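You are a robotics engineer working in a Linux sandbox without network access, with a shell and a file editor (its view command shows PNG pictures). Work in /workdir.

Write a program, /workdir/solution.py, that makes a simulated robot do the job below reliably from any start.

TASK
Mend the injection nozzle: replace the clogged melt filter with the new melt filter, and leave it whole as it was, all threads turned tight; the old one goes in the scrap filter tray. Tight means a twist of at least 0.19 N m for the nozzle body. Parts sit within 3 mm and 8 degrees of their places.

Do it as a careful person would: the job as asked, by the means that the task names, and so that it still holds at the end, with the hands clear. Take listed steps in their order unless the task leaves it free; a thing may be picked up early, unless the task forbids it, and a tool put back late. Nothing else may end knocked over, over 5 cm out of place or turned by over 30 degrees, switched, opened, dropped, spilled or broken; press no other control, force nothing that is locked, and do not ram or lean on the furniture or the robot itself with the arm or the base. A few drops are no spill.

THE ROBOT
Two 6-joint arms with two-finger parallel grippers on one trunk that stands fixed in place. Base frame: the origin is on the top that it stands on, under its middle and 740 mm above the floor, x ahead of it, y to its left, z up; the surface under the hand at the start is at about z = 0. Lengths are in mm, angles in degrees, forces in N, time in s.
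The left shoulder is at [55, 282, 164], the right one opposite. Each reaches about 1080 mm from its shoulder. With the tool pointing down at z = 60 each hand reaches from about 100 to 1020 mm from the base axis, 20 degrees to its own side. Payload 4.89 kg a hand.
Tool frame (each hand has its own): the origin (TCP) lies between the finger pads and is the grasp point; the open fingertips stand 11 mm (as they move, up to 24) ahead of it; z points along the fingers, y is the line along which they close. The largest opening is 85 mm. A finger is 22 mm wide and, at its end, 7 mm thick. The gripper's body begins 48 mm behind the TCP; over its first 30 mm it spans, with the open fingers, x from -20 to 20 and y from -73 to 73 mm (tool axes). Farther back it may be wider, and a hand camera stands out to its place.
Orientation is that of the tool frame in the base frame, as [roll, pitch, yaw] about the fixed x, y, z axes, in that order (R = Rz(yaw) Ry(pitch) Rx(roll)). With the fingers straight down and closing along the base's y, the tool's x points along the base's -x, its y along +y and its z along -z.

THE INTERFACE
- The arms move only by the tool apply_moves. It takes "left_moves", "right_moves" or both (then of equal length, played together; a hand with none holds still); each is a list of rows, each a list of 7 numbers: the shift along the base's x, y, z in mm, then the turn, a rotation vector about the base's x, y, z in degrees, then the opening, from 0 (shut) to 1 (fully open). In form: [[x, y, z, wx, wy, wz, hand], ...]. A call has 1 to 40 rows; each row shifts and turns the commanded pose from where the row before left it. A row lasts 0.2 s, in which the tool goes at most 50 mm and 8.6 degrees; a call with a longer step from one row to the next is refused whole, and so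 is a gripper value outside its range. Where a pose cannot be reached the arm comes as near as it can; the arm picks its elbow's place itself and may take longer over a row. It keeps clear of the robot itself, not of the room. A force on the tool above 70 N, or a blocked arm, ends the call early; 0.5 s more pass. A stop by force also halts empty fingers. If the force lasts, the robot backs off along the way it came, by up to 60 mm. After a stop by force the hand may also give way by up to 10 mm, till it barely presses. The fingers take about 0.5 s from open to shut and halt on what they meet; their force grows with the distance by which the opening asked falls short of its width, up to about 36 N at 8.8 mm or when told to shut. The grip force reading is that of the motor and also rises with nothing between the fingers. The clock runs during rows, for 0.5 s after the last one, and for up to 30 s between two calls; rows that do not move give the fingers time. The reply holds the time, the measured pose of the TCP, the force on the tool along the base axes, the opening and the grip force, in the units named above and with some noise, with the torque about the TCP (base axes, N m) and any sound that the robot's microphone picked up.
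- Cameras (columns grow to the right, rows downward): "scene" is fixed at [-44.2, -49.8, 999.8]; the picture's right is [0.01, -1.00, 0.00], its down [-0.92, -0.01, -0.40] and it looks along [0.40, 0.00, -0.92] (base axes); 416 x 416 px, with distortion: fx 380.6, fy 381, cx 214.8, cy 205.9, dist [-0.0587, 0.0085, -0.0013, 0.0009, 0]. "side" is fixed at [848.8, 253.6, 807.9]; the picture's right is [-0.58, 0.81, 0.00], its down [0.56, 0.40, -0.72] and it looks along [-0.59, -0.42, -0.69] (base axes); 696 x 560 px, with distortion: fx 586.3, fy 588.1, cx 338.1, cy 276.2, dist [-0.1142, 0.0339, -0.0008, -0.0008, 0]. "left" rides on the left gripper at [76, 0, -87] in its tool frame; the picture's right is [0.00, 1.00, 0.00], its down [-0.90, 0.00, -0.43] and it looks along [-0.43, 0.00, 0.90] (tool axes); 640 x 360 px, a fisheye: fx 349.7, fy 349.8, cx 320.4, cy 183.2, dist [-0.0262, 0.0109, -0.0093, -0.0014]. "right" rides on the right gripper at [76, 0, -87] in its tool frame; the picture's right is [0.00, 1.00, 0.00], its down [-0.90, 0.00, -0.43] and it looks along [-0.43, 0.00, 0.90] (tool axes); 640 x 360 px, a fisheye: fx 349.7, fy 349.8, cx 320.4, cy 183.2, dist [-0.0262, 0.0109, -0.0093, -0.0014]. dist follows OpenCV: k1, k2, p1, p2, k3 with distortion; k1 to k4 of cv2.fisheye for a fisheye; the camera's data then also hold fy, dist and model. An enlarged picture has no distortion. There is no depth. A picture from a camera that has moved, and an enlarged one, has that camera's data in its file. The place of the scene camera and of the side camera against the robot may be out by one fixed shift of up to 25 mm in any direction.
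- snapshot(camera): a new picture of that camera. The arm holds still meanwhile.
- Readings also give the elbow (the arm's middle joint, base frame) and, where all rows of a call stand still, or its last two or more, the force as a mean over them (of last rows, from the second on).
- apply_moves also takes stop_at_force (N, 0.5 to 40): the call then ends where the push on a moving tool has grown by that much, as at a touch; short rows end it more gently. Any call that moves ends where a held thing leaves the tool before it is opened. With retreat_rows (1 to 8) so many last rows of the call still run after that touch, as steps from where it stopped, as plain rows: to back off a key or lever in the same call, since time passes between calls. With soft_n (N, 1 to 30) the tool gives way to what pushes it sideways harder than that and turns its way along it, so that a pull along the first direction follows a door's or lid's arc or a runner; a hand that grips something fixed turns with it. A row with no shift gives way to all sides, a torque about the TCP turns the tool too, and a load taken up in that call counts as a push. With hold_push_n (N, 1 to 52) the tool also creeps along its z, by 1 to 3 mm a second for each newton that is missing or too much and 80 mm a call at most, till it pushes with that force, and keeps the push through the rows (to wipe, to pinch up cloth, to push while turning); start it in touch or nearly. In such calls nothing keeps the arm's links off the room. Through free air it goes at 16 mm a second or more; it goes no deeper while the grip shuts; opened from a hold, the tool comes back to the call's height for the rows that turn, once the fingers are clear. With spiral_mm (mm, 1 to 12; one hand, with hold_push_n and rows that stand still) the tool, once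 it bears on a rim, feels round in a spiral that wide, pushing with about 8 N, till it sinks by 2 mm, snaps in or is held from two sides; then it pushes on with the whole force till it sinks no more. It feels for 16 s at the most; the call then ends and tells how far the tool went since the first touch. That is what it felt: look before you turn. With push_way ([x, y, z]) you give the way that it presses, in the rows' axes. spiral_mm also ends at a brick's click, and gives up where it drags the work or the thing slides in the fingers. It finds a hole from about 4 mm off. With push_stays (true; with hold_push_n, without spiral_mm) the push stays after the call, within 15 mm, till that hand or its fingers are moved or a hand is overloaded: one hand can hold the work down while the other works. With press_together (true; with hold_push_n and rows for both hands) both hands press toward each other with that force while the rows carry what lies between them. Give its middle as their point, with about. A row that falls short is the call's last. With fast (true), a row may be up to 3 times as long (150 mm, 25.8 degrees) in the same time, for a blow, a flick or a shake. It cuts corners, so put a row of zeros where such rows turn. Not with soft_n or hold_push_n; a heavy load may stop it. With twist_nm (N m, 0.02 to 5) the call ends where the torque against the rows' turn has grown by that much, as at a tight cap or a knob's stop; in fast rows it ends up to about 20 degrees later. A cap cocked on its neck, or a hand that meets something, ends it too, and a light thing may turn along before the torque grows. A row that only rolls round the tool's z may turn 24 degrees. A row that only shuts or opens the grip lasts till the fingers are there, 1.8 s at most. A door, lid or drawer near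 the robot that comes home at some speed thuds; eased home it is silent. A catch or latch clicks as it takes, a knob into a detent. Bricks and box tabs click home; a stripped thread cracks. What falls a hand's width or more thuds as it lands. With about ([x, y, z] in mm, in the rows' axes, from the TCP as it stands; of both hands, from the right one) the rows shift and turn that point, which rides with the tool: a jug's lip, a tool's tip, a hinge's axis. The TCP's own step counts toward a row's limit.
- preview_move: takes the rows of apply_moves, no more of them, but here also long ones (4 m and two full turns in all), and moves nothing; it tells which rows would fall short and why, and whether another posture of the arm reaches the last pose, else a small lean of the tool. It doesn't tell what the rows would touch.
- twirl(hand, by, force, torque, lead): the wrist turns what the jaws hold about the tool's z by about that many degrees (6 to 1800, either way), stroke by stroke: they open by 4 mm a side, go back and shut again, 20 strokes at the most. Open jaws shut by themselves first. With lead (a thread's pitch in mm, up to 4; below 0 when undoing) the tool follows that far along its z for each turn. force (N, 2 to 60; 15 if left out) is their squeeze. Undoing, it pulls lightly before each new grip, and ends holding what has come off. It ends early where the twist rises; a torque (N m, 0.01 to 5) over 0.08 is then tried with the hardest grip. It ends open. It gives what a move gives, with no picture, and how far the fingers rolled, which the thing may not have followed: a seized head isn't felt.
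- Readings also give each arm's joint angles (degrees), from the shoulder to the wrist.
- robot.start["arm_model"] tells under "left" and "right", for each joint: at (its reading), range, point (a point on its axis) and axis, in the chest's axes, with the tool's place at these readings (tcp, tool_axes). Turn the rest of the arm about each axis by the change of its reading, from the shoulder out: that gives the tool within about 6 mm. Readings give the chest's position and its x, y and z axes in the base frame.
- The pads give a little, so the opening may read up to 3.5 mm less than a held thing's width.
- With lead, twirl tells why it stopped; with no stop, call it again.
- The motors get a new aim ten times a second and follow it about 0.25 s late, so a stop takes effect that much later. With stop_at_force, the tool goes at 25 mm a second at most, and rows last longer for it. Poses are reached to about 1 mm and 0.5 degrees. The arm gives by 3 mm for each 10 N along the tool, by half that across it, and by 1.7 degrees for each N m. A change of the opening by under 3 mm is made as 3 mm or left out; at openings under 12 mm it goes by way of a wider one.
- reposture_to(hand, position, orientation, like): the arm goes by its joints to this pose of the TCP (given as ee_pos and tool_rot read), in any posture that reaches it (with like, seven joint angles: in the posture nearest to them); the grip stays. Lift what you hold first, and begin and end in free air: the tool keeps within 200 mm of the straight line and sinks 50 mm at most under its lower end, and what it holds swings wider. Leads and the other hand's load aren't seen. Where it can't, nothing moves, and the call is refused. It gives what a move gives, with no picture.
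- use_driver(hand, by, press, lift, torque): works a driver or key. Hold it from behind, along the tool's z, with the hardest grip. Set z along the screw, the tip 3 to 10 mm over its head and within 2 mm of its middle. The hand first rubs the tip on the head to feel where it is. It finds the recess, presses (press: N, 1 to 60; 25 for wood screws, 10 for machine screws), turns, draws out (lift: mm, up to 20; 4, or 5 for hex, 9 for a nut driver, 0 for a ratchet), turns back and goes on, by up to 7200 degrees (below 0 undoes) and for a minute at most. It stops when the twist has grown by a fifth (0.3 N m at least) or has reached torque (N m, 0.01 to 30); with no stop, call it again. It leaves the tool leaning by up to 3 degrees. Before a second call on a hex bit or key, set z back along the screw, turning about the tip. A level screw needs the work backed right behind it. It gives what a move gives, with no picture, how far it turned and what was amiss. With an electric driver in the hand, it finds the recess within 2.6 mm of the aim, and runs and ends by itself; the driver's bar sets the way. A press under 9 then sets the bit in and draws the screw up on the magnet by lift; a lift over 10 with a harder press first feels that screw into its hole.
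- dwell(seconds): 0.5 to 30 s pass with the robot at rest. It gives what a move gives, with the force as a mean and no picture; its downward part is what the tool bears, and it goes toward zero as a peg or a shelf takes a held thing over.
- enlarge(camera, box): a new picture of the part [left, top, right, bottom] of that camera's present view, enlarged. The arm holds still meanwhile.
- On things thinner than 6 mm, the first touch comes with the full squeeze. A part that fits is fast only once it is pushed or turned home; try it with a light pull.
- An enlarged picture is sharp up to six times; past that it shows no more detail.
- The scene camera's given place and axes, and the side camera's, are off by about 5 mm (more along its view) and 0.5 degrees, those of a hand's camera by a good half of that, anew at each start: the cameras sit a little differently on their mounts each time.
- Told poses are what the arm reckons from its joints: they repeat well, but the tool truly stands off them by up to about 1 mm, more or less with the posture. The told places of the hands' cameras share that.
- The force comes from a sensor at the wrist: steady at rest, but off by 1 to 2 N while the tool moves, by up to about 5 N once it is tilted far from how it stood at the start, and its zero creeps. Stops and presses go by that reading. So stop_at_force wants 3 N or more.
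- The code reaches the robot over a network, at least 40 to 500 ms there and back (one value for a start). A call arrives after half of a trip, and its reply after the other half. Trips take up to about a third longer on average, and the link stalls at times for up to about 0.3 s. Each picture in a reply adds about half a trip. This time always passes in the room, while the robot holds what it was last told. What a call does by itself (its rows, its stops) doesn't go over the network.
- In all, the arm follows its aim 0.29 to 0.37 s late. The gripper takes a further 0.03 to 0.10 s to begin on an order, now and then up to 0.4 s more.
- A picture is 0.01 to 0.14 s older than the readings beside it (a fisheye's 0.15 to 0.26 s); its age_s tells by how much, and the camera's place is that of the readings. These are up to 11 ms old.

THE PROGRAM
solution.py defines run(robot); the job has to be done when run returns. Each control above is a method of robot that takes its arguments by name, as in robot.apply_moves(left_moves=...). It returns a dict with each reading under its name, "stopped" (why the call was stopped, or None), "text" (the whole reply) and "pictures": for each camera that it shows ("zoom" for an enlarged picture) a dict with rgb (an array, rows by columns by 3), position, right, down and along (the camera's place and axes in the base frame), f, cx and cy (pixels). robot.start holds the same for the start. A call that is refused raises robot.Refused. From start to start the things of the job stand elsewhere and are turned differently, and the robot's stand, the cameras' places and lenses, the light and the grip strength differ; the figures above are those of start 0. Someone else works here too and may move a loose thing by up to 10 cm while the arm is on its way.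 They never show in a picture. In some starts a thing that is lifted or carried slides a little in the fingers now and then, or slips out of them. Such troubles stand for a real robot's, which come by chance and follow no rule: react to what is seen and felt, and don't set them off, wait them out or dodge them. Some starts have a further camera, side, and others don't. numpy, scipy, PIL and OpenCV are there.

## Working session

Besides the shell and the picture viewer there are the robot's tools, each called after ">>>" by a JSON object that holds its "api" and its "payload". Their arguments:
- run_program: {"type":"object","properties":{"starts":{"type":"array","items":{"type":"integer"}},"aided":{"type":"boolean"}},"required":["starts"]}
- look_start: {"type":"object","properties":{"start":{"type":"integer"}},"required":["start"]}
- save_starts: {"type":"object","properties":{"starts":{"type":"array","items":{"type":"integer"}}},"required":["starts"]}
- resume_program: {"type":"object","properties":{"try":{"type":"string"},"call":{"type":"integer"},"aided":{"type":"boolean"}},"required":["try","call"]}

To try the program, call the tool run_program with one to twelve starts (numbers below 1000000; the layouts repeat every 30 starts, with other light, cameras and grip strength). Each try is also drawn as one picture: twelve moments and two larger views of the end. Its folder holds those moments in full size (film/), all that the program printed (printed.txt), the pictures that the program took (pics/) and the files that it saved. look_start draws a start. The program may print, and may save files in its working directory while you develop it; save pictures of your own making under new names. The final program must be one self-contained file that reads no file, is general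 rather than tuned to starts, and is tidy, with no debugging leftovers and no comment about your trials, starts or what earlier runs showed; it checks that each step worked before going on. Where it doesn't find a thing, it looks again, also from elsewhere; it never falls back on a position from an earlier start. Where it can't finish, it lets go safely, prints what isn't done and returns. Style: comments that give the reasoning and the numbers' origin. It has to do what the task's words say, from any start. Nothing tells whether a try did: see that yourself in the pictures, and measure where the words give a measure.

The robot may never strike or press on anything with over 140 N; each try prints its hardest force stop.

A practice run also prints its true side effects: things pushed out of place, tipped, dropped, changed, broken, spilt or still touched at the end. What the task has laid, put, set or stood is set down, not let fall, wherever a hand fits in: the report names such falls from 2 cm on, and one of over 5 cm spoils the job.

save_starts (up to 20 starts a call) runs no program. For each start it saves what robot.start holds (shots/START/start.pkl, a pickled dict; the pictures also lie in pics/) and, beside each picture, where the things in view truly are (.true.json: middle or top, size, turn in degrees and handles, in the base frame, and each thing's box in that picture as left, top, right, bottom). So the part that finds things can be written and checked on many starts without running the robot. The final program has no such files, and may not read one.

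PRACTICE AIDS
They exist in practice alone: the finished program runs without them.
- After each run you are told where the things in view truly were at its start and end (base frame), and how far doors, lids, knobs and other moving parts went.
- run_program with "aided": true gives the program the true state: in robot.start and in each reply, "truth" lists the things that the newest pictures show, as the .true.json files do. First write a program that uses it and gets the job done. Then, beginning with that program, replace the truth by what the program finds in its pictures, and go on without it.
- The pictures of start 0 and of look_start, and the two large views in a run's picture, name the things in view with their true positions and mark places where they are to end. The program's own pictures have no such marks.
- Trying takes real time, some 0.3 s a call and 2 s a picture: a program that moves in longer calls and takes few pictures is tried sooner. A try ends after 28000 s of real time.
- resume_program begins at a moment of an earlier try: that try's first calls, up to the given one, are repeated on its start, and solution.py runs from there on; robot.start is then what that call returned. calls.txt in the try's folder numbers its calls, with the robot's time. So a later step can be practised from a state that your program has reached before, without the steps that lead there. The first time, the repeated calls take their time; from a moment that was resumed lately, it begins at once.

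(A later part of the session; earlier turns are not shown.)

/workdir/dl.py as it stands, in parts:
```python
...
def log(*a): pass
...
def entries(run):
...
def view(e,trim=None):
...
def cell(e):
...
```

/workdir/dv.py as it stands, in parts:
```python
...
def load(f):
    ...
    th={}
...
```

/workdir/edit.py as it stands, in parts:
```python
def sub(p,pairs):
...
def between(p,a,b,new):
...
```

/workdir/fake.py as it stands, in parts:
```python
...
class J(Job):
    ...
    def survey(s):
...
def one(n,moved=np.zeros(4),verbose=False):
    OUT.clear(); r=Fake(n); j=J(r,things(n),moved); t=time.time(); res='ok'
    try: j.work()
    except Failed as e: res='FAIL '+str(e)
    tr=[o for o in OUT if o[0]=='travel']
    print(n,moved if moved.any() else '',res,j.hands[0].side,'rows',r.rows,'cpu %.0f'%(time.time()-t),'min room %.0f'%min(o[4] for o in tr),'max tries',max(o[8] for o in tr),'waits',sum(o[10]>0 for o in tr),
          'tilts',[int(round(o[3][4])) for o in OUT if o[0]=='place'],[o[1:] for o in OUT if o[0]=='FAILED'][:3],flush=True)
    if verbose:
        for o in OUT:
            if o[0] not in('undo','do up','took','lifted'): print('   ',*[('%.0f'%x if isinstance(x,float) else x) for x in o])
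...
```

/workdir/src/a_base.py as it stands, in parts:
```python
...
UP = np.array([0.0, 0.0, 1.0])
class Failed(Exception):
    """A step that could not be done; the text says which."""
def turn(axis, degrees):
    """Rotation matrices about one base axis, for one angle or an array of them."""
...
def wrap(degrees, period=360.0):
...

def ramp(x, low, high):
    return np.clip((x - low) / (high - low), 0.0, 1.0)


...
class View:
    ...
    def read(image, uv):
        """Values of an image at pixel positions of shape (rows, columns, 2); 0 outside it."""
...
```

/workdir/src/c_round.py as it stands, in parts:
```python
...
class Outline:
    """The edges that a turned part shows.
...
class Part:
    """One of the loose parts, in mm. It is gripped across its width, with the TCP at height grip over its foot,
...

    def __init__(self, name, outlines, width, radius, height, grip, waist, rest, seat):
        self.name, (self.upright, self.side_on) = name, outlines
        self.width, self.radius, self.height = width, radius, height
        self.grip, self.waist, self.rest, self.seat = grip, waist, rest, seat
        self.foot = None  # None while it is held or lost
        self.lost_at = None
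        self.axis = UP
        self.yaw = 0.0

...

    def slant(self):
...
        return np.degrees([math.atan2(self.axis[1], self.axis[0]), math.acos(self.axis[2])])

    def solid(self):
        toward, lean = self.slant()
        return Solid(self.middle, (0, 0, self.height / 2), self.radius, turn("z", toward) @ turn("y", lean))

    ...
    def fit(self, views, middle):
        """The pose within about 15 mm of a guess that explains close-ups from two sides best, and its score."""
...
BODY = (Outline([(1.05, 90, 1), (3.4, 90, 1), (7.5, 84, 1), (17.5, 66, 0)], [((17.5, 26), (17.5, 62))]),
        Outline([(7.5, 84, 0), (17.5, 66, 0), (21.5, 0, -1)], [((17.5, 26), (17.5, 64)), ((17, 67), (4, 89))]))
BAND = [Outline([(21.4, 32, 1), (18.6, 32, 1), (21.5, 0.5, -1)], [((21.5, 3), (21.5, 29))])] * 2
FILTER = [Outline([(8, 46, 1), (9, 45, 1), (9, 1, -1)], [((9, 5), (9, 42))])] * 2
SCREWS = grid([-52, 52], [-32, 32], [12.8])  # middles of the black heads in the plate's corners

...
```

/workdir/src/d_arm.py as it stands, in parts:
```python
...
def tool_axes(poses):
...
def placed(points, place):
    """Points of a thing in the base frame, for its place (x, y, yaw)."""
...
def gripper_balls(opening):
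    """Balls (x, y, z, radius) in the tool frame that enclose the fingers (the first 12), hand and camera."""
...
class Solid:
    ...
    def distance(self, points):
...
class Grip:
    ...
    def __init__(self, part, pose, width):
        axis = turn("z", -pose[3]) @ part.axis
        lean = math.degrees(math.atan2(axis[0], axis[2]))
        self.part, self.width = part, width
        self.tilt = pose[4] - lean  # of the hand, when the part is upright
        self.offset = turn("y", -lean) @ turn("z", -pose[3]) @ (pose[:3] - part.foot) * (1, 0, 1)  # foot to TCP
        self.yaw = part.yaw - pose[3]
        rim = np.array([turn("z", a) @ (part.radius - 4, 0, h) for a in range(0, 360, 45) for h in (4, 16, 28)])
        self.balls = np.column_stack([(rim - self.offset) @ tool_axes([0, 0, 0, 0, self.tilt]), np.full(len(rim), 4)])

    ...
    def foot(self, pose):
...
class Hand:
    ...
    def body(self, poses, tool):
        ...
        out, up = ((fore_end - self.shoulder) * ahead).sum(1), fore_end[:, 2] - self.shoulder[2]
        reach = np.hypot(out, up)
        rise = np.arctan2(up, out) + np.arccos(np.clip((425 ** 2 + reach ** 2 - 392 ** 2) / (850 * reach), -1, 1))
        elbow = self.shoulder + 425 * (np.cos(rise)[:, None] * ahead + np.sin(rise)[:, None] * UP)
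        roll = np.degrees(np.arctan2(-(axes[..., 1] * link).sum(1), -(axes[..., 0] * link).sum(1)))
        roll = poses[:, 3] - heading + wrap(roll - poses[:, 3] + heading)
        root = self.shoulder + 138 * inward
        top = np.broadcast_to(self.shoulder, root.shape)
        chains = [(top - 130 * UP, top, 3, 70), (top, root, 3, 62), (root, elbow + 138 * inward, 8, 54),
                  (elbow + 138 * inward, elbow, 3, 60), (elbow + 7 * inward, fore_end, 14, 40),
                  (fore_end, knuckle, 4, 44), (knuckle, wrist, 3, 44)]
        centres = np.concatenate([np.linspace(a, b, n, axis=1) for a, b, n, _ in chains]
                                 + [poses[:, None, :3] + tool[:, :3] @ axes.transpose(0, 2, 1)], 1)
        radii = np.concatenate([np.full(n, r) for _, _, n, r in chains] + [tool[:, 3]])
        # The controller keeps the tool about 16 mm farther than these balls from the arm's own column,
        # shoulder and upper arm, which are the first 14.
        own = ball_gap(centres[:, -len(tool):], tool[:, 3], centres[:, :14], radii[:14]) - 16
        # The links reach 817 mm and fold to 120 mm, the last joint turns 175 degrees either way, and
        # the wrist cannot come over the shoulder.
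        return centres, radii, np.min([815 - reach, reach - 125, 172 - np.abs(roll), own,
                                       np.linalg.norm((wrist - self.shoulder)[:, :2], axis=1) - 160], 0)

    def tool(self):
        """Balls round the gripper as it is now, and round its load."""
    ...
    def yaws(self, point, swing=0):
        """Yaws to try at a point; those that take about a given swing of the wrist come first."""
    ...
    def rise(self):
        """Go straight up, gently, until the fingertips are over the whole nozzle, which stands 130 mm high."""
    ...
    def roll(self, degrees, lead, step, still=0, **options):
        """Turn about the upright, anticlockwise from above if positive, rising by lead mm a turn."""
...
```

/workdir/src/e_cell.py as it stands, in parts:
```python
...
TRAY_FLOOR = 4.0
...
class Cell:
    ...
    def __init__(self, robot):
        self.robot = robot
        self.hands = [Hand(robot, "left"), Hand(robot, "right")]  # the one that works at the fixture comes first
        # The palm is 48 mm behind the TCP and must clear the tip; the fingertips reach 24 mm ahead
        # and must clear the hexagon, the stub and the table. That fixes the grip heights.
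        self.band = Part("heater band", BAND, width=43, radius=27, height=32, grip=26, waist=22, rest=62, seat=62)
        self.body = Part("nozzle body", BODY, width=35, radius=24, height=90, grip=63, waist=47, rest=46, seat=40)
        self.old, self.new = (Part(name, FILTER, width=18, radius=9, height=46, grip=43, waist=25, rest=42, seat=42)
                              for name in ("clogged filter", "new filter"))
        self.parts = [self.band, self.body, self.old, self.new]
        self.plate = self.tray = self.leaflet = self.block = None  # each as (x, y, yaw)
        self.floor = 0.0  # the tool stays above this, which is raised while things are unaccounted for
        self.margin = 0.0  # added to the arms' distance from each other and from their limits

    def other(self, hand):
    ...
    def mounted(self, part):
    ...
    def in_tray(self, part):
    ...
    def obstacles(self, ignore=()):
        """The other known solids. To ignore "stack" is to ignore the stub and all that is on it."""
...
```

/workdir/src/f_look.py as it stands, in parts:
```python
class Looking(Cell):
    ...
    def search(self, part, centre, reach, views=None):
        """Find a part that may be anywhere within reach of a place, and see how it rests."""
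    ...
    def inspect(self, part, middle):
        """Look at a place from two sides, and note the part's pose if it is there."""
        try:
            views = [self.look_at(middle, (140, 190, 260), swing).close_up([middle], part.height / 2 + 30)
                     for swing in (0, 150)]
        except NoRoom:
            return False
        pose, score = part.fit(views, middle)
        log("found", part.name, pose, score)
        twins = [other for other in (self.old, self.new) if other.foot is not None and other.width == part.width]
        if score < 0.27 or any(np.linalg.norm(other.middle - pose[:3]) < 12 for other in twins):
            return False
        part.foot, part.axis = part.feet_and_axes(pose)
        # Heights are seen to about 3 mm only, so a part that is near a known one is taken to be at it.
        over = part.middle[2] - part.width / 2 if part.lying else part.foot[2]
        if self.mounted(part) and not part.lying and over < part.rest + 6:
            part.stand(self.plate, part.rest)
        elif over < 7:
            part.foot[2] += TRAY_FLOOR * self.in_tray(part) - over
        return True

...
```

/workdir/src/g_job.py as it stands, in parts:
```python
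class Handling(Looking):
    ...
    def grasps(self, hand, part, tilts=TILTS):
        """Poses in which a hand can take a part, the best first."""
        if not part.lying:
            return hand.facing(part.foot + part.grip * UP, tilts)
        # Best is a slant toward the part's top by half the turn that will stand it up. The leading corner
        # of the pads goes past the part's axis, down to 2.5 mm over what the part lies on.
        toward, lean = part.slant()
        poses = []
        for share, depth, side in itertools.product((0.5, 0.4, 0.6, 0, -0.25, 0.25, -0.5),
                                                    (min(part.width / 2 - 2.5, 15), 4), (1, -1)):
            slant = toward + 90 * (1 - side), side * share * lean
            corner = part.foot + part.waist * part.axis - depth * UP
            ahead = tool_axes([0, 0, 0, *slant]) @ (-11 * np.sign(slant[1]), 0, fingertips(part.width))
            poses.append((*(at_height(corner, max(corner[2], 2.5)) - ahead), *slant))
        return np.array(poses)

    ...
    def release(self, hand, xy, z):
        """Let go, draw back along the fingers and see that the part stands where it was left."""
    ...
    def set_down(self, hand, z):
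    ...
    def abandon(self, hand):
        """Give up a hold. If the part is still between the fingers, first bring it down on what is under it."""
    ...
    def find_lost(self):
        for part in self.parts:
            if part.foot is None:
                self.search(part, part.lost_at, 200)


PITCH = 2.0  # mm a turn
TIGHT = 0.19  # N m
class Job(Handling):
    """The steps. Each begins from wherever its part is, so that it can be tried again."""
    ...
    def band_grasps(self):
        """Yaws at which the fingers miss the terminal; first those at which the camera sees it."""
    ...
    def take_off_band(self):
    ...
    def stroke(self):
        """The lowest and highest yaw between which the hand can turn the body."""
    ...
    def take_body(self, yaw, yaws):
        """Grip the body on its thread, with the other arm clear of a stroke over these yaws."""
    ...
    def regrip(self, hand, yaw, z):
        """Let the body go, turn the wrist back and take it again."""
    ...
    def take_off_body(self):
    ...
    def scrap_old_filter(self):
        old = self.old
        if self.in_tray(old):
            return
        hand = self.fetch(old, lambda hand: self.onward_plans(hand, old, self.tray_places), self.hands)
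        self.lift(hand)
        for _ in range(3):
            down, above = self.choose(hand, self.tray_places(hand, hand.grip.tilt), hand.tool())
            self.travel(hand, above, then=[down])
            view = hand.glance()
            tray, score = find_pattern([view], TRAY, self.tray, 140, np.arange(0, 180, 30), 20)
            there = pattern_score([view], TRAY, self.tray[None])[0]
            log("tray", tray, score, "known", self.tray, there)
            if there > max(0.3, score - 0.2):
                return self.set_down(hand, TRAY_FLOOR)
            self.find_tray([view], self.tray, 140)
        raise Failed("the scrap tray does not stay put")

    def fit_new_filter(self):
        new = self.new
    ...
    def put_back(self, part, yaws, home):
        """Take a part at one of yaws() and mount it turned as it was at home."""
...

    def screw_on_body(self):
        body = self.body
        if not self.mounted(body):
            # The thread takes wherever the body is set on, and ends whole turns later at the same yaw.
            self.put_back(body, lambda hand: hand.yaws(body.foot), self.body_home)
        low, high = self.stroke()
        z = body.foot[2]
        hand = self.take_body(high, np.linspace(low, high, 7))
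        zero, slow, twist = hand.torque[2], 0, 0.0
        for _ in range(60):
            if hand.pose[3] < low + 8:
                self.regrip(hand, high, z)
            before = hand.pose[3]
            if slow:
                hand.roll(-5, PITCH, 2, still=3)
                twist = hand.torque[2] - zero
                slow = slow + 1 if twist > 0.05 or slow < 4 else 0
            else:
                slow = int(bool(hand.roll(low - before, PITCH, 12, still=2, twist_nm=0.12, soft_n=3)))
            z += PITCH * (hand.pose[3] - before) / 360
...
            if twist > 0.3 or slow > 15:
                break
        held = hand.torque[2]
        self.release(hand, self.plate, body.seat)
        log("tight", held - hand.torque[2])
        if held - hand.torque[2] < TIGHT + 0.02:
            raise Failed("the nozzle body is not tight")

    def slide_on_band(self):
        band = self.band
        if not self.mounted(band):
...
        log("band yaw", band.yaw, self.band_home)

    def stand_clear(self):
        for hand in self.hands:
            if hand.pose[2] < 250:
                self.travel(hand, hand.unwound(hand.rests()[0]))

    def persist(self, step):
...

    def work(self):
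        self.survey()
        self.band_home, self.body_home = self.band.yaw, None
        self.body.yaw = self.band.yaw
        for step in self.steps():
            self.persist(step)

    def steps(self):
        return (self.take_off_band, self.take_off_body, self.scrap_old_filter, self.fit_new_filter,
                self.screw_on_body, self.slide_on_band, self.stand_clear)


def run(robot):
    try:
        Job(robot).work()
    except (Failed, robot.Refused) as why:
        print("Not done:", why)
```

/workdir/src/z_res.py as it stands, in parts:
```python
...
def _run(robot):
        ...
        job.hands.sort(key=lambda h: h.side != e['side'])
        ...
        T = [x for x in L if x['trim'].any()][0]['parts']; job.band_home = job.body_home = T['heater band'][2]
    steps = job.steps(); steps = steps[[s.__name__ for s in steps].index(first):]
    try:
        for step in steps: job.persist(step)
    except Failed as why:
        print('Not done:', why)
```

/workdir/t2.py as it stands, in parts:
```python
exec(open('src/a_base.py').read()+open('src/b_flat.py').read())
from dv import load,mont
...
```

View /workdir/v/a.png

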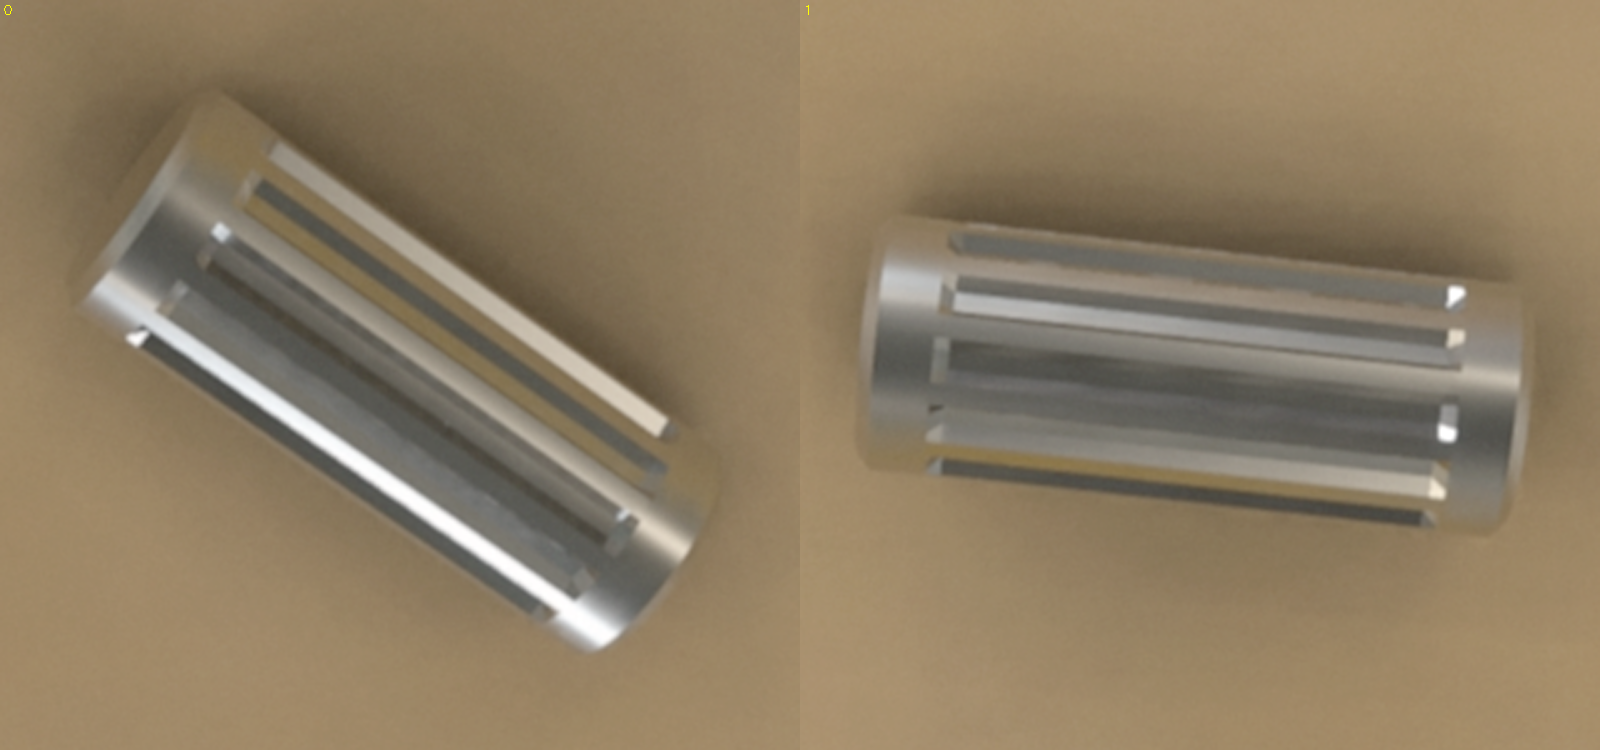

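```bash
cd /workdir && python3 - <<'EOF'
from edit import *
sub('src/c_round.py',[("""FILTER = [Outline([(8, 46, 1), (9, 45, 1), (9, 1, -1)], [((9, 5), (9, 42))])] * 2
""","""FILTER = (Outline([(8, 46, 1), (9, 45, 1), (9, 1, -1)], [((9, 5), (9, 42))]),  # lying, it shows its ribs too
          Outline([(9, 45, 0), (9, 1, 0)], [((r, 7), (r, 39)) for r in (4, 8.5)], count=32))
""")])
between('src/g_job.py','    def screw_on_body(self','    def stand_clear(','''    def screw_on_body(self):
        body = self.body
        if not self.mounted(body):
            # The thread takes wherever the body is set on, and is tight 4 degrees short of three turns later.
            self.put_back(body, lambda hand: hand.yaws(body.foot), self.body_home - 4)
        low, high = self.stroke()
        z = body.foot[2]
        hand = self.take_body(high, np.linspace(low, high, 7))
        zero, slow, twist = hand.torque[2], 0, 0.0
        for _ in range(60):
            if hand.pose[3] < low + 8:
                self.regrip(hand, high, z)
            before = hand.pose[3]
            if slow:  # once the twist has risen, go on in small steps and read it at rest
                hand.roll(-5, PITCH, 2, still=3)
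                twist = hand.torque[2] - zero
                slow = slow + 1 if twist > 0.05 or slow < 4 else 0
            else:
                slow = int(bool(hand.roll(low - before, PITCH, 12, still=2, twist_nm=0.12, soft_n=3)))
            z = max(z + PITCH * (hand.pose[3] - before) / 360, body.seat)
            log("do up", slow, (body.rest - z) * 180, hand.pose, hand.force, hand.torque, twist)
            if twist > 0.15 and z > body.seat + PITCH / 2:  # stiff half a turn or more too soon: cocked
                self.release(hand, self.plate, z)
                self.take_off_body()
                raise Failed("the nozzle body does not run down its thread")
            if twist > 1.5 * TIGHT or slow > 15:
                break
        held = hand.torque[2]
        self.release(hand, self.plate, body.seat)
        log("tight", held - hand.torque[2])
        if held - hand.torque[2] < TIGHT + 0.02:  # the sensor's zero creeps, so compare with the empty hand
            raise Failed("the nozzle body is not tight")

    def slide_on_band(self):
        band = self.band
        if not self.mounted(band):
            self.put_back(band, lambda hand: self.band_grasps(), self.band_home)
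        log("band yaw", band.yaw, self.band_home)
        if abs(wrap(band.yaw - self.band_home)) > 4:
            self.take_off_band()
            raise Failed("the heater band's terminal does not point as it did")

''')
sub('src/g_job.py',[("""                return self.set_down(hand, TRAY_FLOOR)
""","""                self.set_down(hand, TRAY_FLOOR)
                if self.in_tray(old):
                    return
                raise Failed("the clogged filter is not in the tray")
""")])
between('src/g_job.py','    def work(self',None,'''    def steps(self):
        return [(self.take_off_band, "take the heater band off"),
                (self.take_off_body, "unscrew the nozzle body"),
                (self.scrap_old_filter, "put the clogged filter in the scrap tray"),
                (self.fit_new_filter, "put the new filter in"),
                (self.screw_on_body, "screw the nozzle body on tight"),
                (self.slide_on_band, "put the heater band back"),
                (self.stand_clear, "take the hands clear")]

    def find_things(self):
        self.survey()
        self.band_home, self.body_home = self.band.yaw, None

    def give_up(self):
        for hand in self.hands:
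            if hand.grip:
                self.abandon(hand)
            hand.rise()


def run(robot):
    job = Job(robot)
    steps = [(job.find_things, "find the things")] + job.steps()
    try:
        while steps:
            job.persist(steps[0][0])
            steps.pop(0)
    except (Failed, robot.Refused) as why:
        print("Stopped because %s. Not done: %s." % (why, "; ".join(words for _, words in steps)))
        job.give_up()
''')
sub('src/g_job.py',[("            if part.foot is None:\n                self.search(part, part.lost_at","            if part.foot is None and part.lost_at is not None:\n                self.search(part, part.lost_at")])
sub('src/z_res.py',[("steps = job.steps(); steps","steps = [s for s, _ in job.steps()]; steps"),
("    try:\n        for step in steps","    exec(' '.join(open('/workdir/resume.txt').read().split(' ', 2)[2:]), globals(), locals())\n    try:\n        for step in steps")])
sub('fake.py',[("    try: j.work()\n","    try:\n        for step in [j.find_things]+[s for s,_ in j.steps()]: j.persist(step)\n")])
EOF
cat > t9.py <<'EOF'
from dl import *
E=entries('runs/017_start5'); V=[view(e) for e in E[1:3]]; p=cell(E[1]).new
for g in ([749,443,9.],[740,450,9.],[755,435,15.]): print(p.fit(V,np.array(g)))
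EOF
python3 t9.py; python3 t8.py | cut -c1-220
cat > resume.txt <<'EOF'
014_start5 101 
_fit = Part.fit
def flip(self, views, middle, _fit=_fit):
    pose, s = _fit(self, views, middle)
    if pose[4] < 40 and abs(wrap(pose[3] - 51)) < 60: pose[3] += 180; pose[4] *= -1
    return pose, s
Part.fit = flip
EOF
./build.sh z_dev.py z_res.py
```

```text
(array([747.1 , 444.1 ,   8.95, 234.2 ,  -6.2 ]), np.float64(0.41653335203402264))
(array([748. , 442.9,  11.9,  54. ,   7.2]), np.float64(0.3745053177565332))
(array([748.8, 442.5,  12.9,  58.8,   7.2]), np.float64(0.39641444029622974))
014_start0 [313.0, 41.0, 23.0] 2.0s [309.95  41.12  23.     0.    90.     0.34] [228.95 143.12  23.     0.    90.     0.21] [267.95  14.12  35.     0.    90.     0.19]
014_start13 [949.0, 191.0, 23.0] 1.3s [947.14 189.29  23.     0.    90.     0.49] [986.14   3.29  23.     0.    90.     0.22] [881.14 153.29  35.     0.    90.     0.19]
     # 122 [871.0, 517.0, 19.0] 61.0 0.4s [871.  518.   17.5 330.    0.    0.4] [805.   269.    45.     0.    90.     0.18] [859.   479.    45.     0.    90.     0.17]
     # 131 [871.0, 517.0, 19.0] 61.0 0.4s [874.   518.    17.5  330.     0.     0.29] [883.   464.    45.     0.    90.     0.14] [808.  491.   45.    0.   90.    0.1]
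     # 140 [871.0, 517.0, 19.0] 61.0 0.1s [874.   269.    45.     0.    90.     0.15]
     # 149 [871.0, 517.0, 19.0] 61.0 0.3s [874.   518.    17.5  330.     0.     0.34] [847.   533.    45.     0.    90.     0.14] [886.   479.    45.     0.    90.     0.11]
     # 158 [871.0, 517.0, 19.0] 61.0 0.4s [874.   518.    17.5  330.     0.     0.39] [811.  551.   45.    0.   90.    0.2] [886.   266.    45.     0.    90.     0.12]
     # 167 [871.0, 517.0, 19.0] 61.0 0.2s
014_start18 [194.0, -137.0, 23.0] 1.9s [ 191.18 -137.68   23.      0.     90.      0.32] [170.18  -5.68  35.     0.    90.     0.22] [ 26.18 186.32  23.     0.    90.     0.21]
014_start25 [222.0, -380.0, 23.0] 4.2s [ 222.85 -376.29   23.      0.     90.      0.51] [ 267.85 -175.29   35.      0.     90.      0.21] [27.85 61.71 23.    0.   90.    0.19]
014_start29 [281.0, -237.0, 23.0] 4.4s [ 278.53 -236.96   23.      0.     90.      0.34] [113.53  27.04  23.     0.    90.     0.23] [ 215.53 -104.96   35.      0.     90.      0.23]
014_start5 [719.0, 412.0, 23.0] 1.4s [724.7  407.54  23.     0.    90.     0.35] [880.7  224.54  35.     0.    90.     0.23] [880.7  152.54  35.     0.    90.     0.22]
     # 104 [746.0, 445.0, 9.0] -39.0 0.2s [752.   446.     9.   225.     0.     0.29] [809.   194.    35.     0.    90.     0.18] [725.   422.    23.     0.    90.     0.16]
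```

>>> {"api": "resume_program", "payload": {"try": "014_start5", "call": 101, "aided": true}}

```text
start 5: the program ran to its end; ended at 718 s after 223 calls; force stops 0; side effects: none; picture: runs/018_start5/film.png
truly, at the start (base frame, mm): new melt filter middle [719.0, 412.0, 23.0], turned 17.0 degrees; heater band middle [853.0, 190.0, 78.0], turned 90.0 degrees; nozzle body middle [850.0, 190.0, 85.0], turned 90.0 degrees; scrap top [988.0, 38.0, 4.0], turned 112.0 degrees; nozzle leaflet middle [626.0, 151.0, 133.0], turned 110.0 degrees; parts bin middle [500.0, 710.0, 60.0], turned 91.0 degrees; parts bin middle [500.0, -330.0, 60.0], turned 91.0 degrees; sealing ring middle [559.0, 682.0, 8.0], turned 0.0 degrees
truly, at the end (base frame, mm): new melt filter middle [790.0, 124.0, 9.0], turned -147.0 degrees; heater band middle [898.0, 309.0, 16.0], turned 100.0 degrees; nozzle body middle [761.0, 279.0, 45.0], turned 114.0 degrees; clogged melt filter middle [725.0, 182.0, 9.0], turned -159.0 degrees; scrap top [972.0, 60.0, 4.0], turned 113.0 degrees; nozzle leaflet middle [626.0, 147.0, 133.0], turned 111.0 degrees; scrap filter tray middle [972.0, 60.0, 13.0], turned 113.0 degrees; filter block middle [857.0, 394.0, 9.0], turned 89.0 degrees; parts bin middle [500.0, -330.0, 60.0], turned 91.0 degrees; brass bush middle [574.0, -290.0, 15.0], turned 0.0 degrees; brass bush middle [576.0, -329.0, 15.0], turned 0.0 degrees; brass bush middle [524.0, -372.0, 15.0], turned 0.0 degrees; brass bush middle [576.0, -371.0, 15.0], turned 0.0 degrees
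#185 FAILED fit_new_filter the new filter left the fingers
#299 FAILED fit_new_filter the new filter cannot be taken as it has to be
#308 FAILED fit_new_filter the new filter is not where it was
#324 FAILED fit_new_filter neither hand reaches the new filter
#324 FAILED fit_new_filter neither hand reaches the new filter
#324 FAILED fit_new_filter neither hand reaches the new filter
#324 FAILED fit_new_filter neither hand reaches the new filter
#324 FAILED fit_new_filter neither hand reaches the new filter
Not done: neither hand reaches the new filter
```

```bash
cd /workdir && cat runs/018_start5/log.txt | grep -v 'do up' | cut -c1-190 | head -120
```

```text
#101 t=194 STEP fit_new_filter
#101 t=194 travel left [737.6 381.1 220.   -6.9   0. ] room 12.00 need 11.00 tries 0 wait 0
#104 t=200 candidate [746.6 444.1   9.  225.    0.    0.3]
#104 t=200 travel left [746.6 444.1 149.   -1.7   0. ] room 12.00 need 11.00 tries 0 wait 0
#107 t=202 travel left [746.6 444.1 149.  148.3   0. ] room 12.00 need 11.00 tries 0 wait 0
#110 t=208 found new filter [747.4 444.1   8.8 234.4  -7. ] 0.39   TRUE [746.0, 445.0, 9.0] yaw -39.0 tilt 90
#111 t=214 travel left [ 746.2  442.5   85.2 -125.6    0. ] room 12.00 need 11.00 tries 0 wait 0
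#116 t=227 took new filter 17.60 [-0.2  0.   0.6  0.1  0.1] [-0.1  0.1  0. ]
#117 t=229 lifted new filter [-0.4  0.  -1.2] 17.60 None
#117 t=229 travel left [820.7  68.5  50.  104.4   0. ] room 11.85 need 11.00 tries 34 wait 0
#124 t=256 travel left [827.8  44.  220.  -47.1   0. ] room 12.00 need 11.00 tries 0 wait 0
#127 t=261 candidate [980.8  95.   23.    0.   90.    0.4]
#127 t=261 travel left [ 935.4   79.9  154.6 -161.6   20. ] room 5.80 need 11.00 tries 111 wait 0
#130 t=267 travel left [954.4 135.  154.6 123.5  20. ] room -35.80 need 11.00 tries 349 wait 0
#130 t=267 travel right [ 937.7   39.9  144.2 -128.1   30. ] room 12.00 need 11.00 tries 2 wait 1
#130 t=267 travel left [530. 286. 440.   0.   0.] room 12.00 need 11.00 tries 0 wait 0
#135 t=283 found new filter [970.4  77.   36.2   0.   90. ] 0.26   TRUE [822.0, 67.0, 9.0] yaw -166.0 tilt 90
#135 t=283 candidate [821.8  65.    9.  105.    0.    0.3]
#135 t=283 travel left [821.8  65.  149.  -15.8   0. ] room 12.00 need 11.00 tries 0 wait 1
#135 t=283 travel right [ 530. -286.  440.    0.    0.] room 12.00 need 11.00 tries 0 wait 0
#140 t=297 travel left [ 821.8   65.   149.  -165.8    0. ] room 12.00 need 11.00 tries 0 wait 0
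#143 t=303 found new filter [821.4  65.3  11.8 284.4   3.8] 0.42   TRUE [822.0, 67.0, 9.0] yaw -166.0 tilt 90
#144 t=309 travel left [821.9  63.4  89.5 -75.6   0. ] room 12.00 need 11.00 tries 0 wait 0
#149 t=318 took new filter 17.60 [-0.2 -0.4 -0.5 -0.2  0.4] [-0.7  0.3  0.4]
#150 t=320 lifted new filter [-0.6  0.1 -1.5] 17.60 None
#150 t=320 travel left [820.7  68.5  50.  104.4   0.4] room 12.00 need 11.00 tries 0 wait 0
#156 t=342 travel left [827.8  42.8 220.  -47.1   0. ] room 12.00 need 11.00 tries 0 wait 0
#159 t=347 candidate [980.8  93.8  23.    0.   90.    0.4]
#159 t=347 travel left [ 935.3   78.7  154.6 -161.6   20. ] room 6.28 need 11.00 tries 111 wait 0
#162 t=354 travel left [954.4 133.8 154.6 123.4  20. ] room -35.92 need 11.00 tries 349 wait 0
#162 t=354 travel right [ 937.5   38.8  144.2 -128.1   30. ] room 12.00 need 11.00 tries 0 wait 1
#162 t=354 travel left [530. 286. 440.   0.   0.] room 12.00 need 11.00 tries 0 wait 0
#167 t=369 found new filter [970.4  76.7  38.7   0.   90. ] 0.32   TRUE [823.0, 65.0, 9.0] yaw 14.0 tilt 90
#168 t=375 travel left [950.9 107.6 121.9 122.3  30. ] room 12.00 need 11.00 tries 0 wait 1
#168 t=375 travel right [ 530. -286.  440.    0.    0.] room 12.00 need 11.00 tries 0 wait 0
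#173 t=384 measured new filter [971.1  73.8  15.7] 0.57 off [ 0.8 -2.9  0. ] sight [ 0.  -0.1]   TRUE [823.0, 65.0, 9.0] yaw 14.0 tilt 90
   #175 apply_moves ['the left forearm leant on something, up to 26 N']
   #176 apply_moves ['the left forearm leant on something, up to 34 N', 'hardest press of base, trunk or arm so far: 34 N']
   #177 apply_moves ['the left forearm leant on something, up to 34 N', 'hardest press of base, trunk or arm so far: 34 N']
   #178 apply_moves ['the left forearm leant on something, up to 35 N', 'hardest press of base, trunk or arm so far: 35 N']
#178 t=393 took new filter 17.60 [-0.3  0.7 -0.5  0.2 -0.2] [-0.5 -0.3 -0.7]
   #179 apply_moves ['the left forearm leant on something, up to 34 N', 'hardest press of base, trunk or arm so far: 35 N']
#179 t=395 lifted new filter [-0.5 -1.1 -1.9] 17.60 None
#179 t=395 travel left [850.3 189.1 114.5 128.   29.8] room -8.64 need -9.64 tries 0 wait 0
   #181 apply_moves ['the left forearm leant on something, up to 12 N', 'hardest press of base, trunk or arm so far: 35 N']
   #182 apply_moves ['hardest press of base, trunk or arm so far: 35 N']
   #183 apply_moves ['hardest press of base, trunk or arm so far: 35 N']
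   #184 apply_moves ['hardest press of base, trunk or arm so far: 35 N']
   #185 apply_moves ['hardest press of base, trunk or arm so far: 35 N']
#185 t=403 lowered new filter 12.10 [850.3 188.9  96.6 128.2  29.7] [-0.2 -1.4 -0.5] 0.00 True
#185 t=403 FAILED fit_new_filter the new filter left the fingers
   #186 apply_moves ['hardest press of base, trunk or arm so far: 35 N']
   #187 apply_moves ['hardest press of base, trunk or arm so far: 35 N']
   #187 STOP stopped in row 3 (left hand): the held thing left the tool; the commanded pose is now the measured one
   #188 apply_moves ['hardest press of base, trunk or arm so far: 35 N']
   #189 apply_moves ['hardest press of base, trunk or arm so far: 35 N']
#189 t=412 travel left [850.7 188.5 205.  128.    0. ] room 12.00 need 11.00 tries 0 wait 0
   #191 apply_moves ['hardest press of base, trunk or arm so far: 35 N']
#192 t=414 travel left [850.7 188.5 205.  -22.    0. ] room 12.00 need 11.00 tries 0 wait 0
   #194 apply_moves ['hardest press of base, trunk or arm so far: 35 N']
#195 t=420 found new filter [854.  184.8  48.6   0.   90. ] 0.16   TRUE [823.0, 65.0, 9.0] yaw 14.0 tilt 90
#195 t=420 travel left [850.6 188.6 220.  128.1   0. ] room 12.00 need 11.00 tries 0 wait 0
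   #197 apply_moves ['hardest press of base, trunk or arm so far: 35 N']
#198 t=429 candidate [880.6 134.6  35.    0.   90.    0.3]
#198 t=429 travel left [880.6 134.6 175.  124.7   0. ] room 12.00 need 11.00 tries 0 wait 0
   #200 apply_moves ['hardest press of base, trunk or arm so far: 35 N']
#201 t=432 travel left [880.6 134.6 175.  -25.3   0. ] room 12.00 need 11.00 tries 0 wait 0
   #203 apply_moves ['hardest press of base, trunk or arm so far: 35 N']
#204 t=437 found new filter [866.  140.4  46.6   0.   90. ] 0.15   TRUE [823.0, 65.0, 9.0] yaw 14.0 tilt 90
#204 t=437 candidate [829.6  65.6   9.  285.    0.    0.3]
#204 t=437 travel left [829.6  65.6 149.  -30.6   0. ] room 12.00 need 11.00 tries 0 wait 0
   #206 apply_moves ['hardest press of base, trunk or arm so far: 35 N']
#207 t=443 travel left [829.6  65.6 149.  119.4   0. ] room 12.00 need 11.00 tries 0 wait 0
   #209 apply_moves ['hardest press of base, trunk or arm so far: 35 N']
#210 t=449 found new filter [823.8  63.5  10.3 285.   11. ] 0.43   TRUE [823.0, 65.0, 9.0] yaw 14.0 tilt 90
   #211 apply_moves ['hardest press of base, trunk or arm so far: 35 N']
#211 t=455 travel left [824.3  61.6  92.4 -75.    0. ] room 12.00 need 11.00 tries 0 wait 0
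   #213 apply_moves ['hardest press of base, trunk or arm so far: 35 N']
   #214 apply_moves ['hardest press of base, trunk or arm so far: 35 N']
   #215 apply_moves ['hardest press of base, trunk or arm so far: 35 N']
   #216 apply_moves ['hardest press of base, trunk or arm so far: 35 N']
#216 t=467 took new filter 17.60 [-0.1  0.  -0.2  0.2  0. ] [-0.6  0.5  0.2]
   #217 apply_moves ['hardest press of base, trunk or arm so far: 35 N']
#217 t=468 lifted new filter [-0.5  0.1 -1.7] 17.60 None
#217 t=468 travel left [820.7  68.5  50.  104.4   0. ] room 11.87 need 10.87 tries 0 wait 0
   #219 apply_moves ['hardest press of base, trunk or arm so far: 35 N']
   #220 apply_moves ['hardest press of base, trunk or arm so far: 35 N']
   #221 apply_moves ['hardest press of base, trunk or arm so far: 35 N']
   #222 apply_moves ['hardest press of base, trunk or arm so far: 35 N']
   #223 apply_moves ['hardest press of base, trunk or arm so far: 35 N']
#223 t=490 travel left [827.4  44.4 220.  -47.1   0. ] room 12.00 need 11.00 tries 0 wait 0
   #225 apply_moves ['hardest press of base, trunk or arm so far: 35 N']
#226 t=495 candidate [821.4  65.4   9.  285.    0.    0.4]
#226 t=495 travel left [821.4  65.4 149.  -45.8   0. ] room 12.00 need 11.00 tries 0 wait 0
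   #228 apply_moves ['hardest press of base, trunk or arm so far: 35 N']
#229 t=498 travel left [821.4  65.4 149.  104.2   0. ] room 12.00 need 11.00 tries 0 wait 0
   #231 apply_moves ['hardest press of base, trunk or arm so far: 35 N']
#232 t=503 found new filter [822.4  63.3   9.5 285.  -13.2] 0.38   TRUE [823.0, 65.0, 9.0] yaw -166.0 tilt 90
   #233 apply_moves ['hardest press of base, trunk or arm so far: 35 N']
#233 t=509 travel left [823.   61.4  82.8 -75.    0. ] room 12.00 need 11.00 tries 0 wait 0
   #235 apply_moves ['hardest press of base, trunk or arm so far: 35 N']
   #236 apply_moves ['hardest press of base, trunk or arm so far: 35 N']
   #237 apply_moves ['hardest press of base, trunk or arm so far: 35 N']
   #238 apply_moves ['hardest press of base, trunk or arm so far: 35 N']
#238 t=520 took new filter 17.60 [ 0.1  0.5  0.7  0.  -0.2] [-0.8  0.   0.5]
   #239 apply_moves ['hardest press of base, trunk or arm so far: 35 N']
#239 t=522 lifted new filter [-0.5  0.  -2. ] 17.60 None
#239 t=522 travel left [820.7  68.5  50.  104.4  -0.2] room 12.00 need 11.00 tries 0 wait 0
   #241 apply_moves ['hardest press of base, trunk or arm so far: 35 N']
   #242 apply_moves ['hardest press of base, trunk or arm so far: 35 N']
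   #242 STOP stopped in row 4 (left hand): the held thing left the tool; the commanded pose is now the measured one
   #243 apply_moves ['hardest press of base, trunk or arm so far: 35 N']
   #244 apply_moves ['hardest press of base, trunk or arm so far: 35 N']
   #245 apply_moves ['hardest press of base, trunk or arm so far: 35 N']
#245 t=540 travel left [826.7  45.6 220.  -47.    0. ] room 12.00 need 11.00 tries 0 wait 0
   #247 apply_moves ['hardest press of base, trunk or arm so far: 35 N']
#248 t=545 candidate [814.7  63.6   9.  285.    0.    0.3]
#248 t=545 travel left [814.7  63.6 149.  -46.    0. ] room 12.00 need 11.00 tries 0 wait 0
   #250 apply_moves ['hardest press of base, trunk or arm so far: 35 N']
#251 t=548 travel left [814.7  63.6 149.  104.    0. ] room 12.00 need 11.00 tries 0 wait 0
```

```bash
cd /workdir && cat > t9.py <<'EOF'
from dl import *
E=entries('runs/018_start5'); e=[e for e in E if e['n']==173][0]; j=cell(e)
print(j.leaflet, j.old.foot, j.tray, e['truth']['nozzle leaflet'], e['pose'])
h=j.hands[0]; P=np.array([[950.9,107.6,121.9,122.3,30],[971.1,73.8,58.7,122.3,30],[965,84,80,122.3,30]])
c,r,sl=h.body(P,gripper_balls(38))
for s in j.obstacles()[4:7]:
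    d=s.distance(c)-r; print(s.centre,d.min(1),d.argmin(1))
print(c[1,17:35])
L=e['truth']['nozzle leaflet']; print(placed([0,7,0],[*L['centre'][:2],L['yaw']]))
EOF
python3 t9.py; python3 - <<'EOF'
import pickle
a=pickle.load(open('/workdir/shots/5/start.pkl','rb'))['arm_model']['left']
print(a)
EOF
```

```text
[620.75 149.25 110.  ] [971.31  73.18   4.  ] [983.2   41.04 112.5 ] {'name': 'nozzle leaflet', 'centre': [626.0, 151.0, 133.0], 'size': [420.0, 193.0, 265.0], 'yaw': 110.0, 'tilt': 0, 'foot_top_z': [0.0, 265.0]} [951.6 108.1 122.3 122.4  29.9]
[861.95 386.04   9.  ] [209.34 173.59 194.78] [61 31 31]
[640.48 156.43 131.37] [64.26  8.   28.18] [20 19 20]
[578.46 133.86  75.  ] [175.44 117.1  136.78] [24 23 24]
[[450.63 362.72 321.48]
 [479.78 358.97 314.73]
 [508.93 355.23 307.98]
 [538.08 351.48 301.23]
 [567.23 347.73 294.48]
 [596.37 343.99 287.73]
 [625.52 340.24 280.98]
 [654.67 336.49 274.23]
 [683.82 332.74 267.48]
 [712.97 329.   260.73]
 [742.12 325.25 253.98]
 [771.27 321.5  247.23]
 [800.41 317.75 240.47]
 [829.56 314.01 233.72]
 [829.56 314.01 233.72]
 [824.16 272.02 233.72]
 [818.77 230.03 233.72]
 [813.37 188.04 233.72]]
[619.42 148.61   0.  ]
{'at': [-21.09, 0.78, 0.0, 80.68, 81.42, 90.02, -21.14], 'range': [[-170.0, 170.0], [-95.0, 112.0], [0.0, 0.0], [2.0, 164.0], [-66.0, 273.0], [-170.0, 170.0], [-175.0, 175.0]], 'point': [[60.0, 420.0, 0.0], [109.7, 291.2, 0.0], [109.7, 291.2, 0.0], [67.9, 415.5, 425.0], [429.6, 555.0, 483.2], [475.3, 436.6, 483.2], [568.5, 472.5, 383.2]], 'axis': [[0.0, 0.0, -1.0], [-0.3598, 0.933, 0.0], [0.0, 0.0, 0.0], [-0.3598, 0.933, 0.0], [0.3598, -0.933, 0.0], [0.933, 0.3599, -0.0006], [0.0007, -0.0001, 1.0]], 'slides': [False, False, False, False, False, False, False], 'tcp': [568.4, 472.6, 241.1], 'tool_axes': [[-1.0, 0.0009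, 0.0007], [0.0009, 1.0, 0.0001], [-0.0007, 0.0001, -1.0]]}
```

View /workdir/runs/018_start5/film.png

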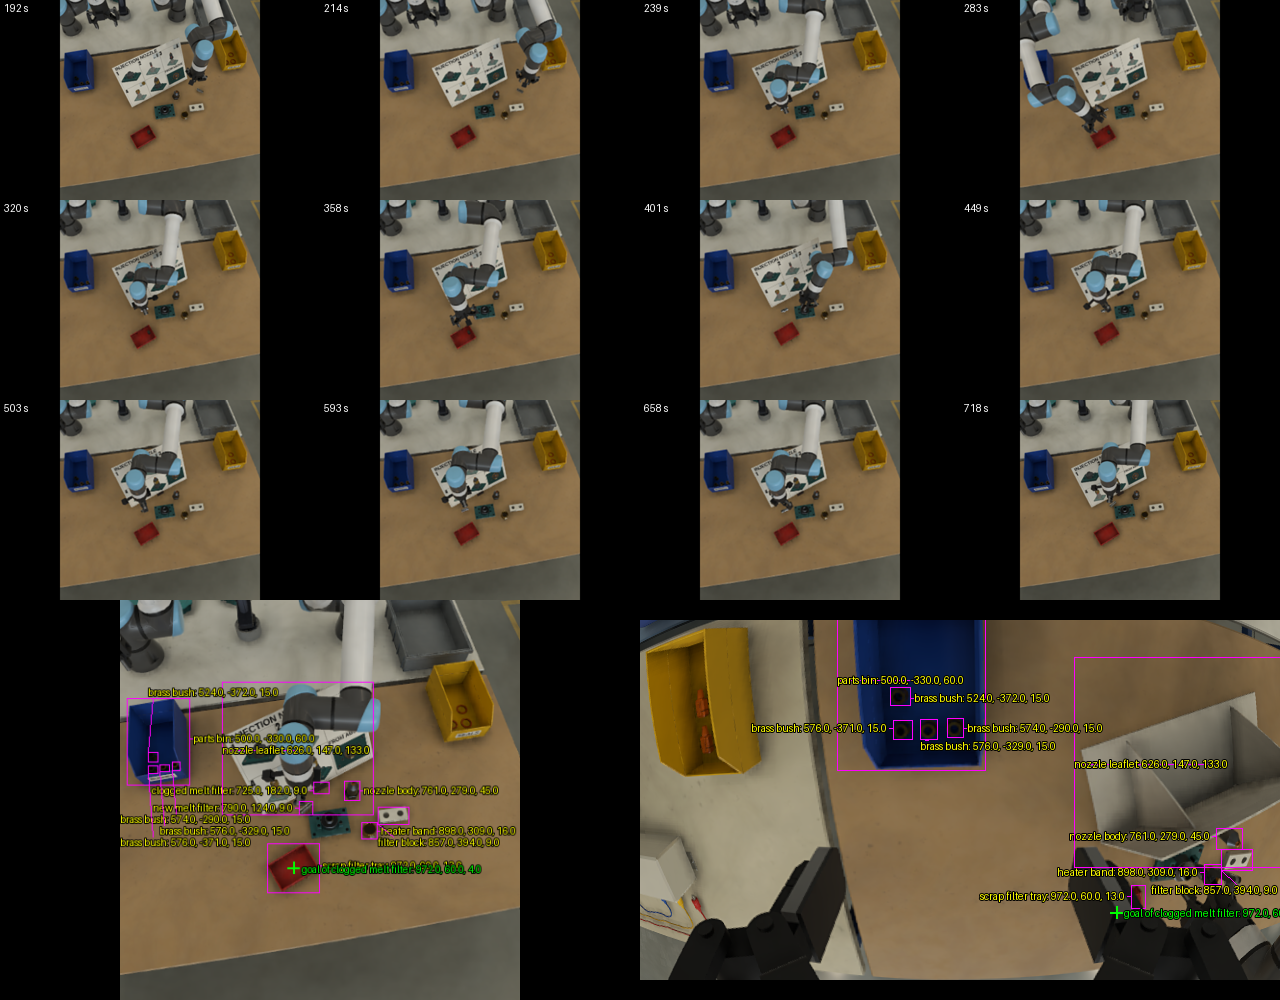

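```bash
cd /workdir && python3 - <<'EOF'
from edit import *
sub('src/d_arm.py',[
("""        chains = [(top - 130 * UP, top, 3, 70), (top, root, 3, 62), (root, elbow + 138 * inward, 8, 54),
                  (elbow + 138 * inward, elbow, 3, 60), (elbow + 7 * inward, fore_end, 14, 40),
                  (fore_end, knuckle, 4, 44), (knuckle, wrist, 3, 44)]
        centres = np.concatenate([np.linspace(a, b, n, axis=1) for a, b, n, _ in chains]
                                 + [poses[:, None, :3] + tool[:, :3] @ axes.transpose(0, 2, 1)], 1)
        radii = np.concatenate([np.full(n, r) for _, _, n, r in chains] + [tool[:, 3]])
""","""        chains = [(top - 130 * UP, top, 3, 70, 70), (top, root, 3, 62, 62), (root, elbow + 138 * inward, 8, 54, 54),
                  (elbow + 138 * inward, elbow, 3, 60, 60), (elbow + 7 * inward, fore_end, 12, 60, 40),
                  (elbow + 45 * inward, fore_end + 25 * inward, 12, 60, 40),  # the forearm is as wide as its joints
                  (fore_end, knuckle, 4, 44, 44), (knuckle, wrist, 3, 44, 44)]
        centres = np.concatenate([np.linspace(a, b, n, axis=1) for a, b, n, *_ in chains]
                                 + [poses[:, None, :3] + tool[:, :3] @ axes.transpose(0, 2, 1)], 1)
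        radii = np.concatenate([np.linspace(a, b, n) for *_, n, a, b in chains] + [tool[:, 3]])
"""),
("""        axis = turn("z", -pose[3]) @ part.axis
""","""        if part.reversible and part.axis @ tool_axes(pose)[:, 2] > 0:
            part.foot, part.axis = part.top, -part.axis
        axis = turn("z", -pose[3]) @ part.axis
""")])
sub('src/c_round.py',[
("grip, waist, rest, seat):","grip, waist, rest, seat, reversible=False):"),
("self.grip, self.waist, self.rest, self.seat = grip, waist, rest, seat","self.grip, self.waist, self.rest, self.seat, self.reversible = grip, waist, rest, seat, reversible"),
('''    def slant(self):
        """Compass direction of the axis, and its angle from the upright."""
        return np.degrees([math.atan2(self.axis[1], self.axis[0]), math.acos(self.axis[2])])

''',''),
("toward, lean = self.slant()","toward, lean = bearing(self.axis)"),
])
sub('src/a_base.py',[("def ramp(x",'''def bearing(axis):
    """Compass direction of a unit vector, and its angle from the upright."""
    return np.degrees([math.atan2(axis[1], axis[0]), math.acos(axis[2])])


def ramp(x''')])
between('src/e_cell.py','        self.band = Part(','        self.parts = [','''        self.band = Part("heater band", BAND, width=43, radius=27, height=32, grip=26, waist=22, rest=62, seat=62,
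                         reversible=True)
        self.body = Part("nozzle body", BODY, width=35, radius=24, height=90, grip=63, waist=47, rest=46, seat=40)
        self.old, self.new = (Part(name, FILTER, width=18, radius=9, height=46, grip=43, waist=25, rest=42, seat=42,
                                   reversible=True) for name in ("clogged filter", "new filter"))
''')
sub('src/g_job.py',[("""        toward, lean = part.slant()
        poses = []
        for share, depth, side in itertools.product((0.5, 0.4, 0.6, 0, -0.25, 0.25, -0.5),
                                                    (min(part.width / 2 - 2.5, 15), 4), (1, -1)):
            slant = toward + 90 * (1 - side), side * share * lean
            corner = part.foot + part.waist * part.axis - depth * UP
""","""        axes = [part.axis, -part.axis] if part.reversible and part.axis[2] < 0.3 else [part.axis]
        poses = []
        for share, depth, side, axis in itertools.product((0.5, 0.4, 0.6, 0, -0.25, 0.25, -0.5),
                                                          (min(part.width / 2 - 2.5, 15), 4), (1, -1), axes):
            toward, lean = bearing(axis)
            slant = toward + 90 * (1 - side), side * share * lean
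            corner = part.middle + (part.waist - part.height / 2) * axis - depth * UP
""")])
sub('src/f_look.py',[("np.linalg.norm(other.middle - pose[:3]) < 12","np.linalg.norm((other.middle - pose[:3])[:2]) < 14")])
EOF
(python3 fakeall.py 0 > f0.txt 2>&1 &  python3 fakeall.py 1 > f1.txt 2>&1; wait); sort -n f0.txt f1.txt | cut -c1-250
```

```text
Still running in the background as job /tmp/bash_jobs.1000/4d1b41c1859f (pid 4594).
```

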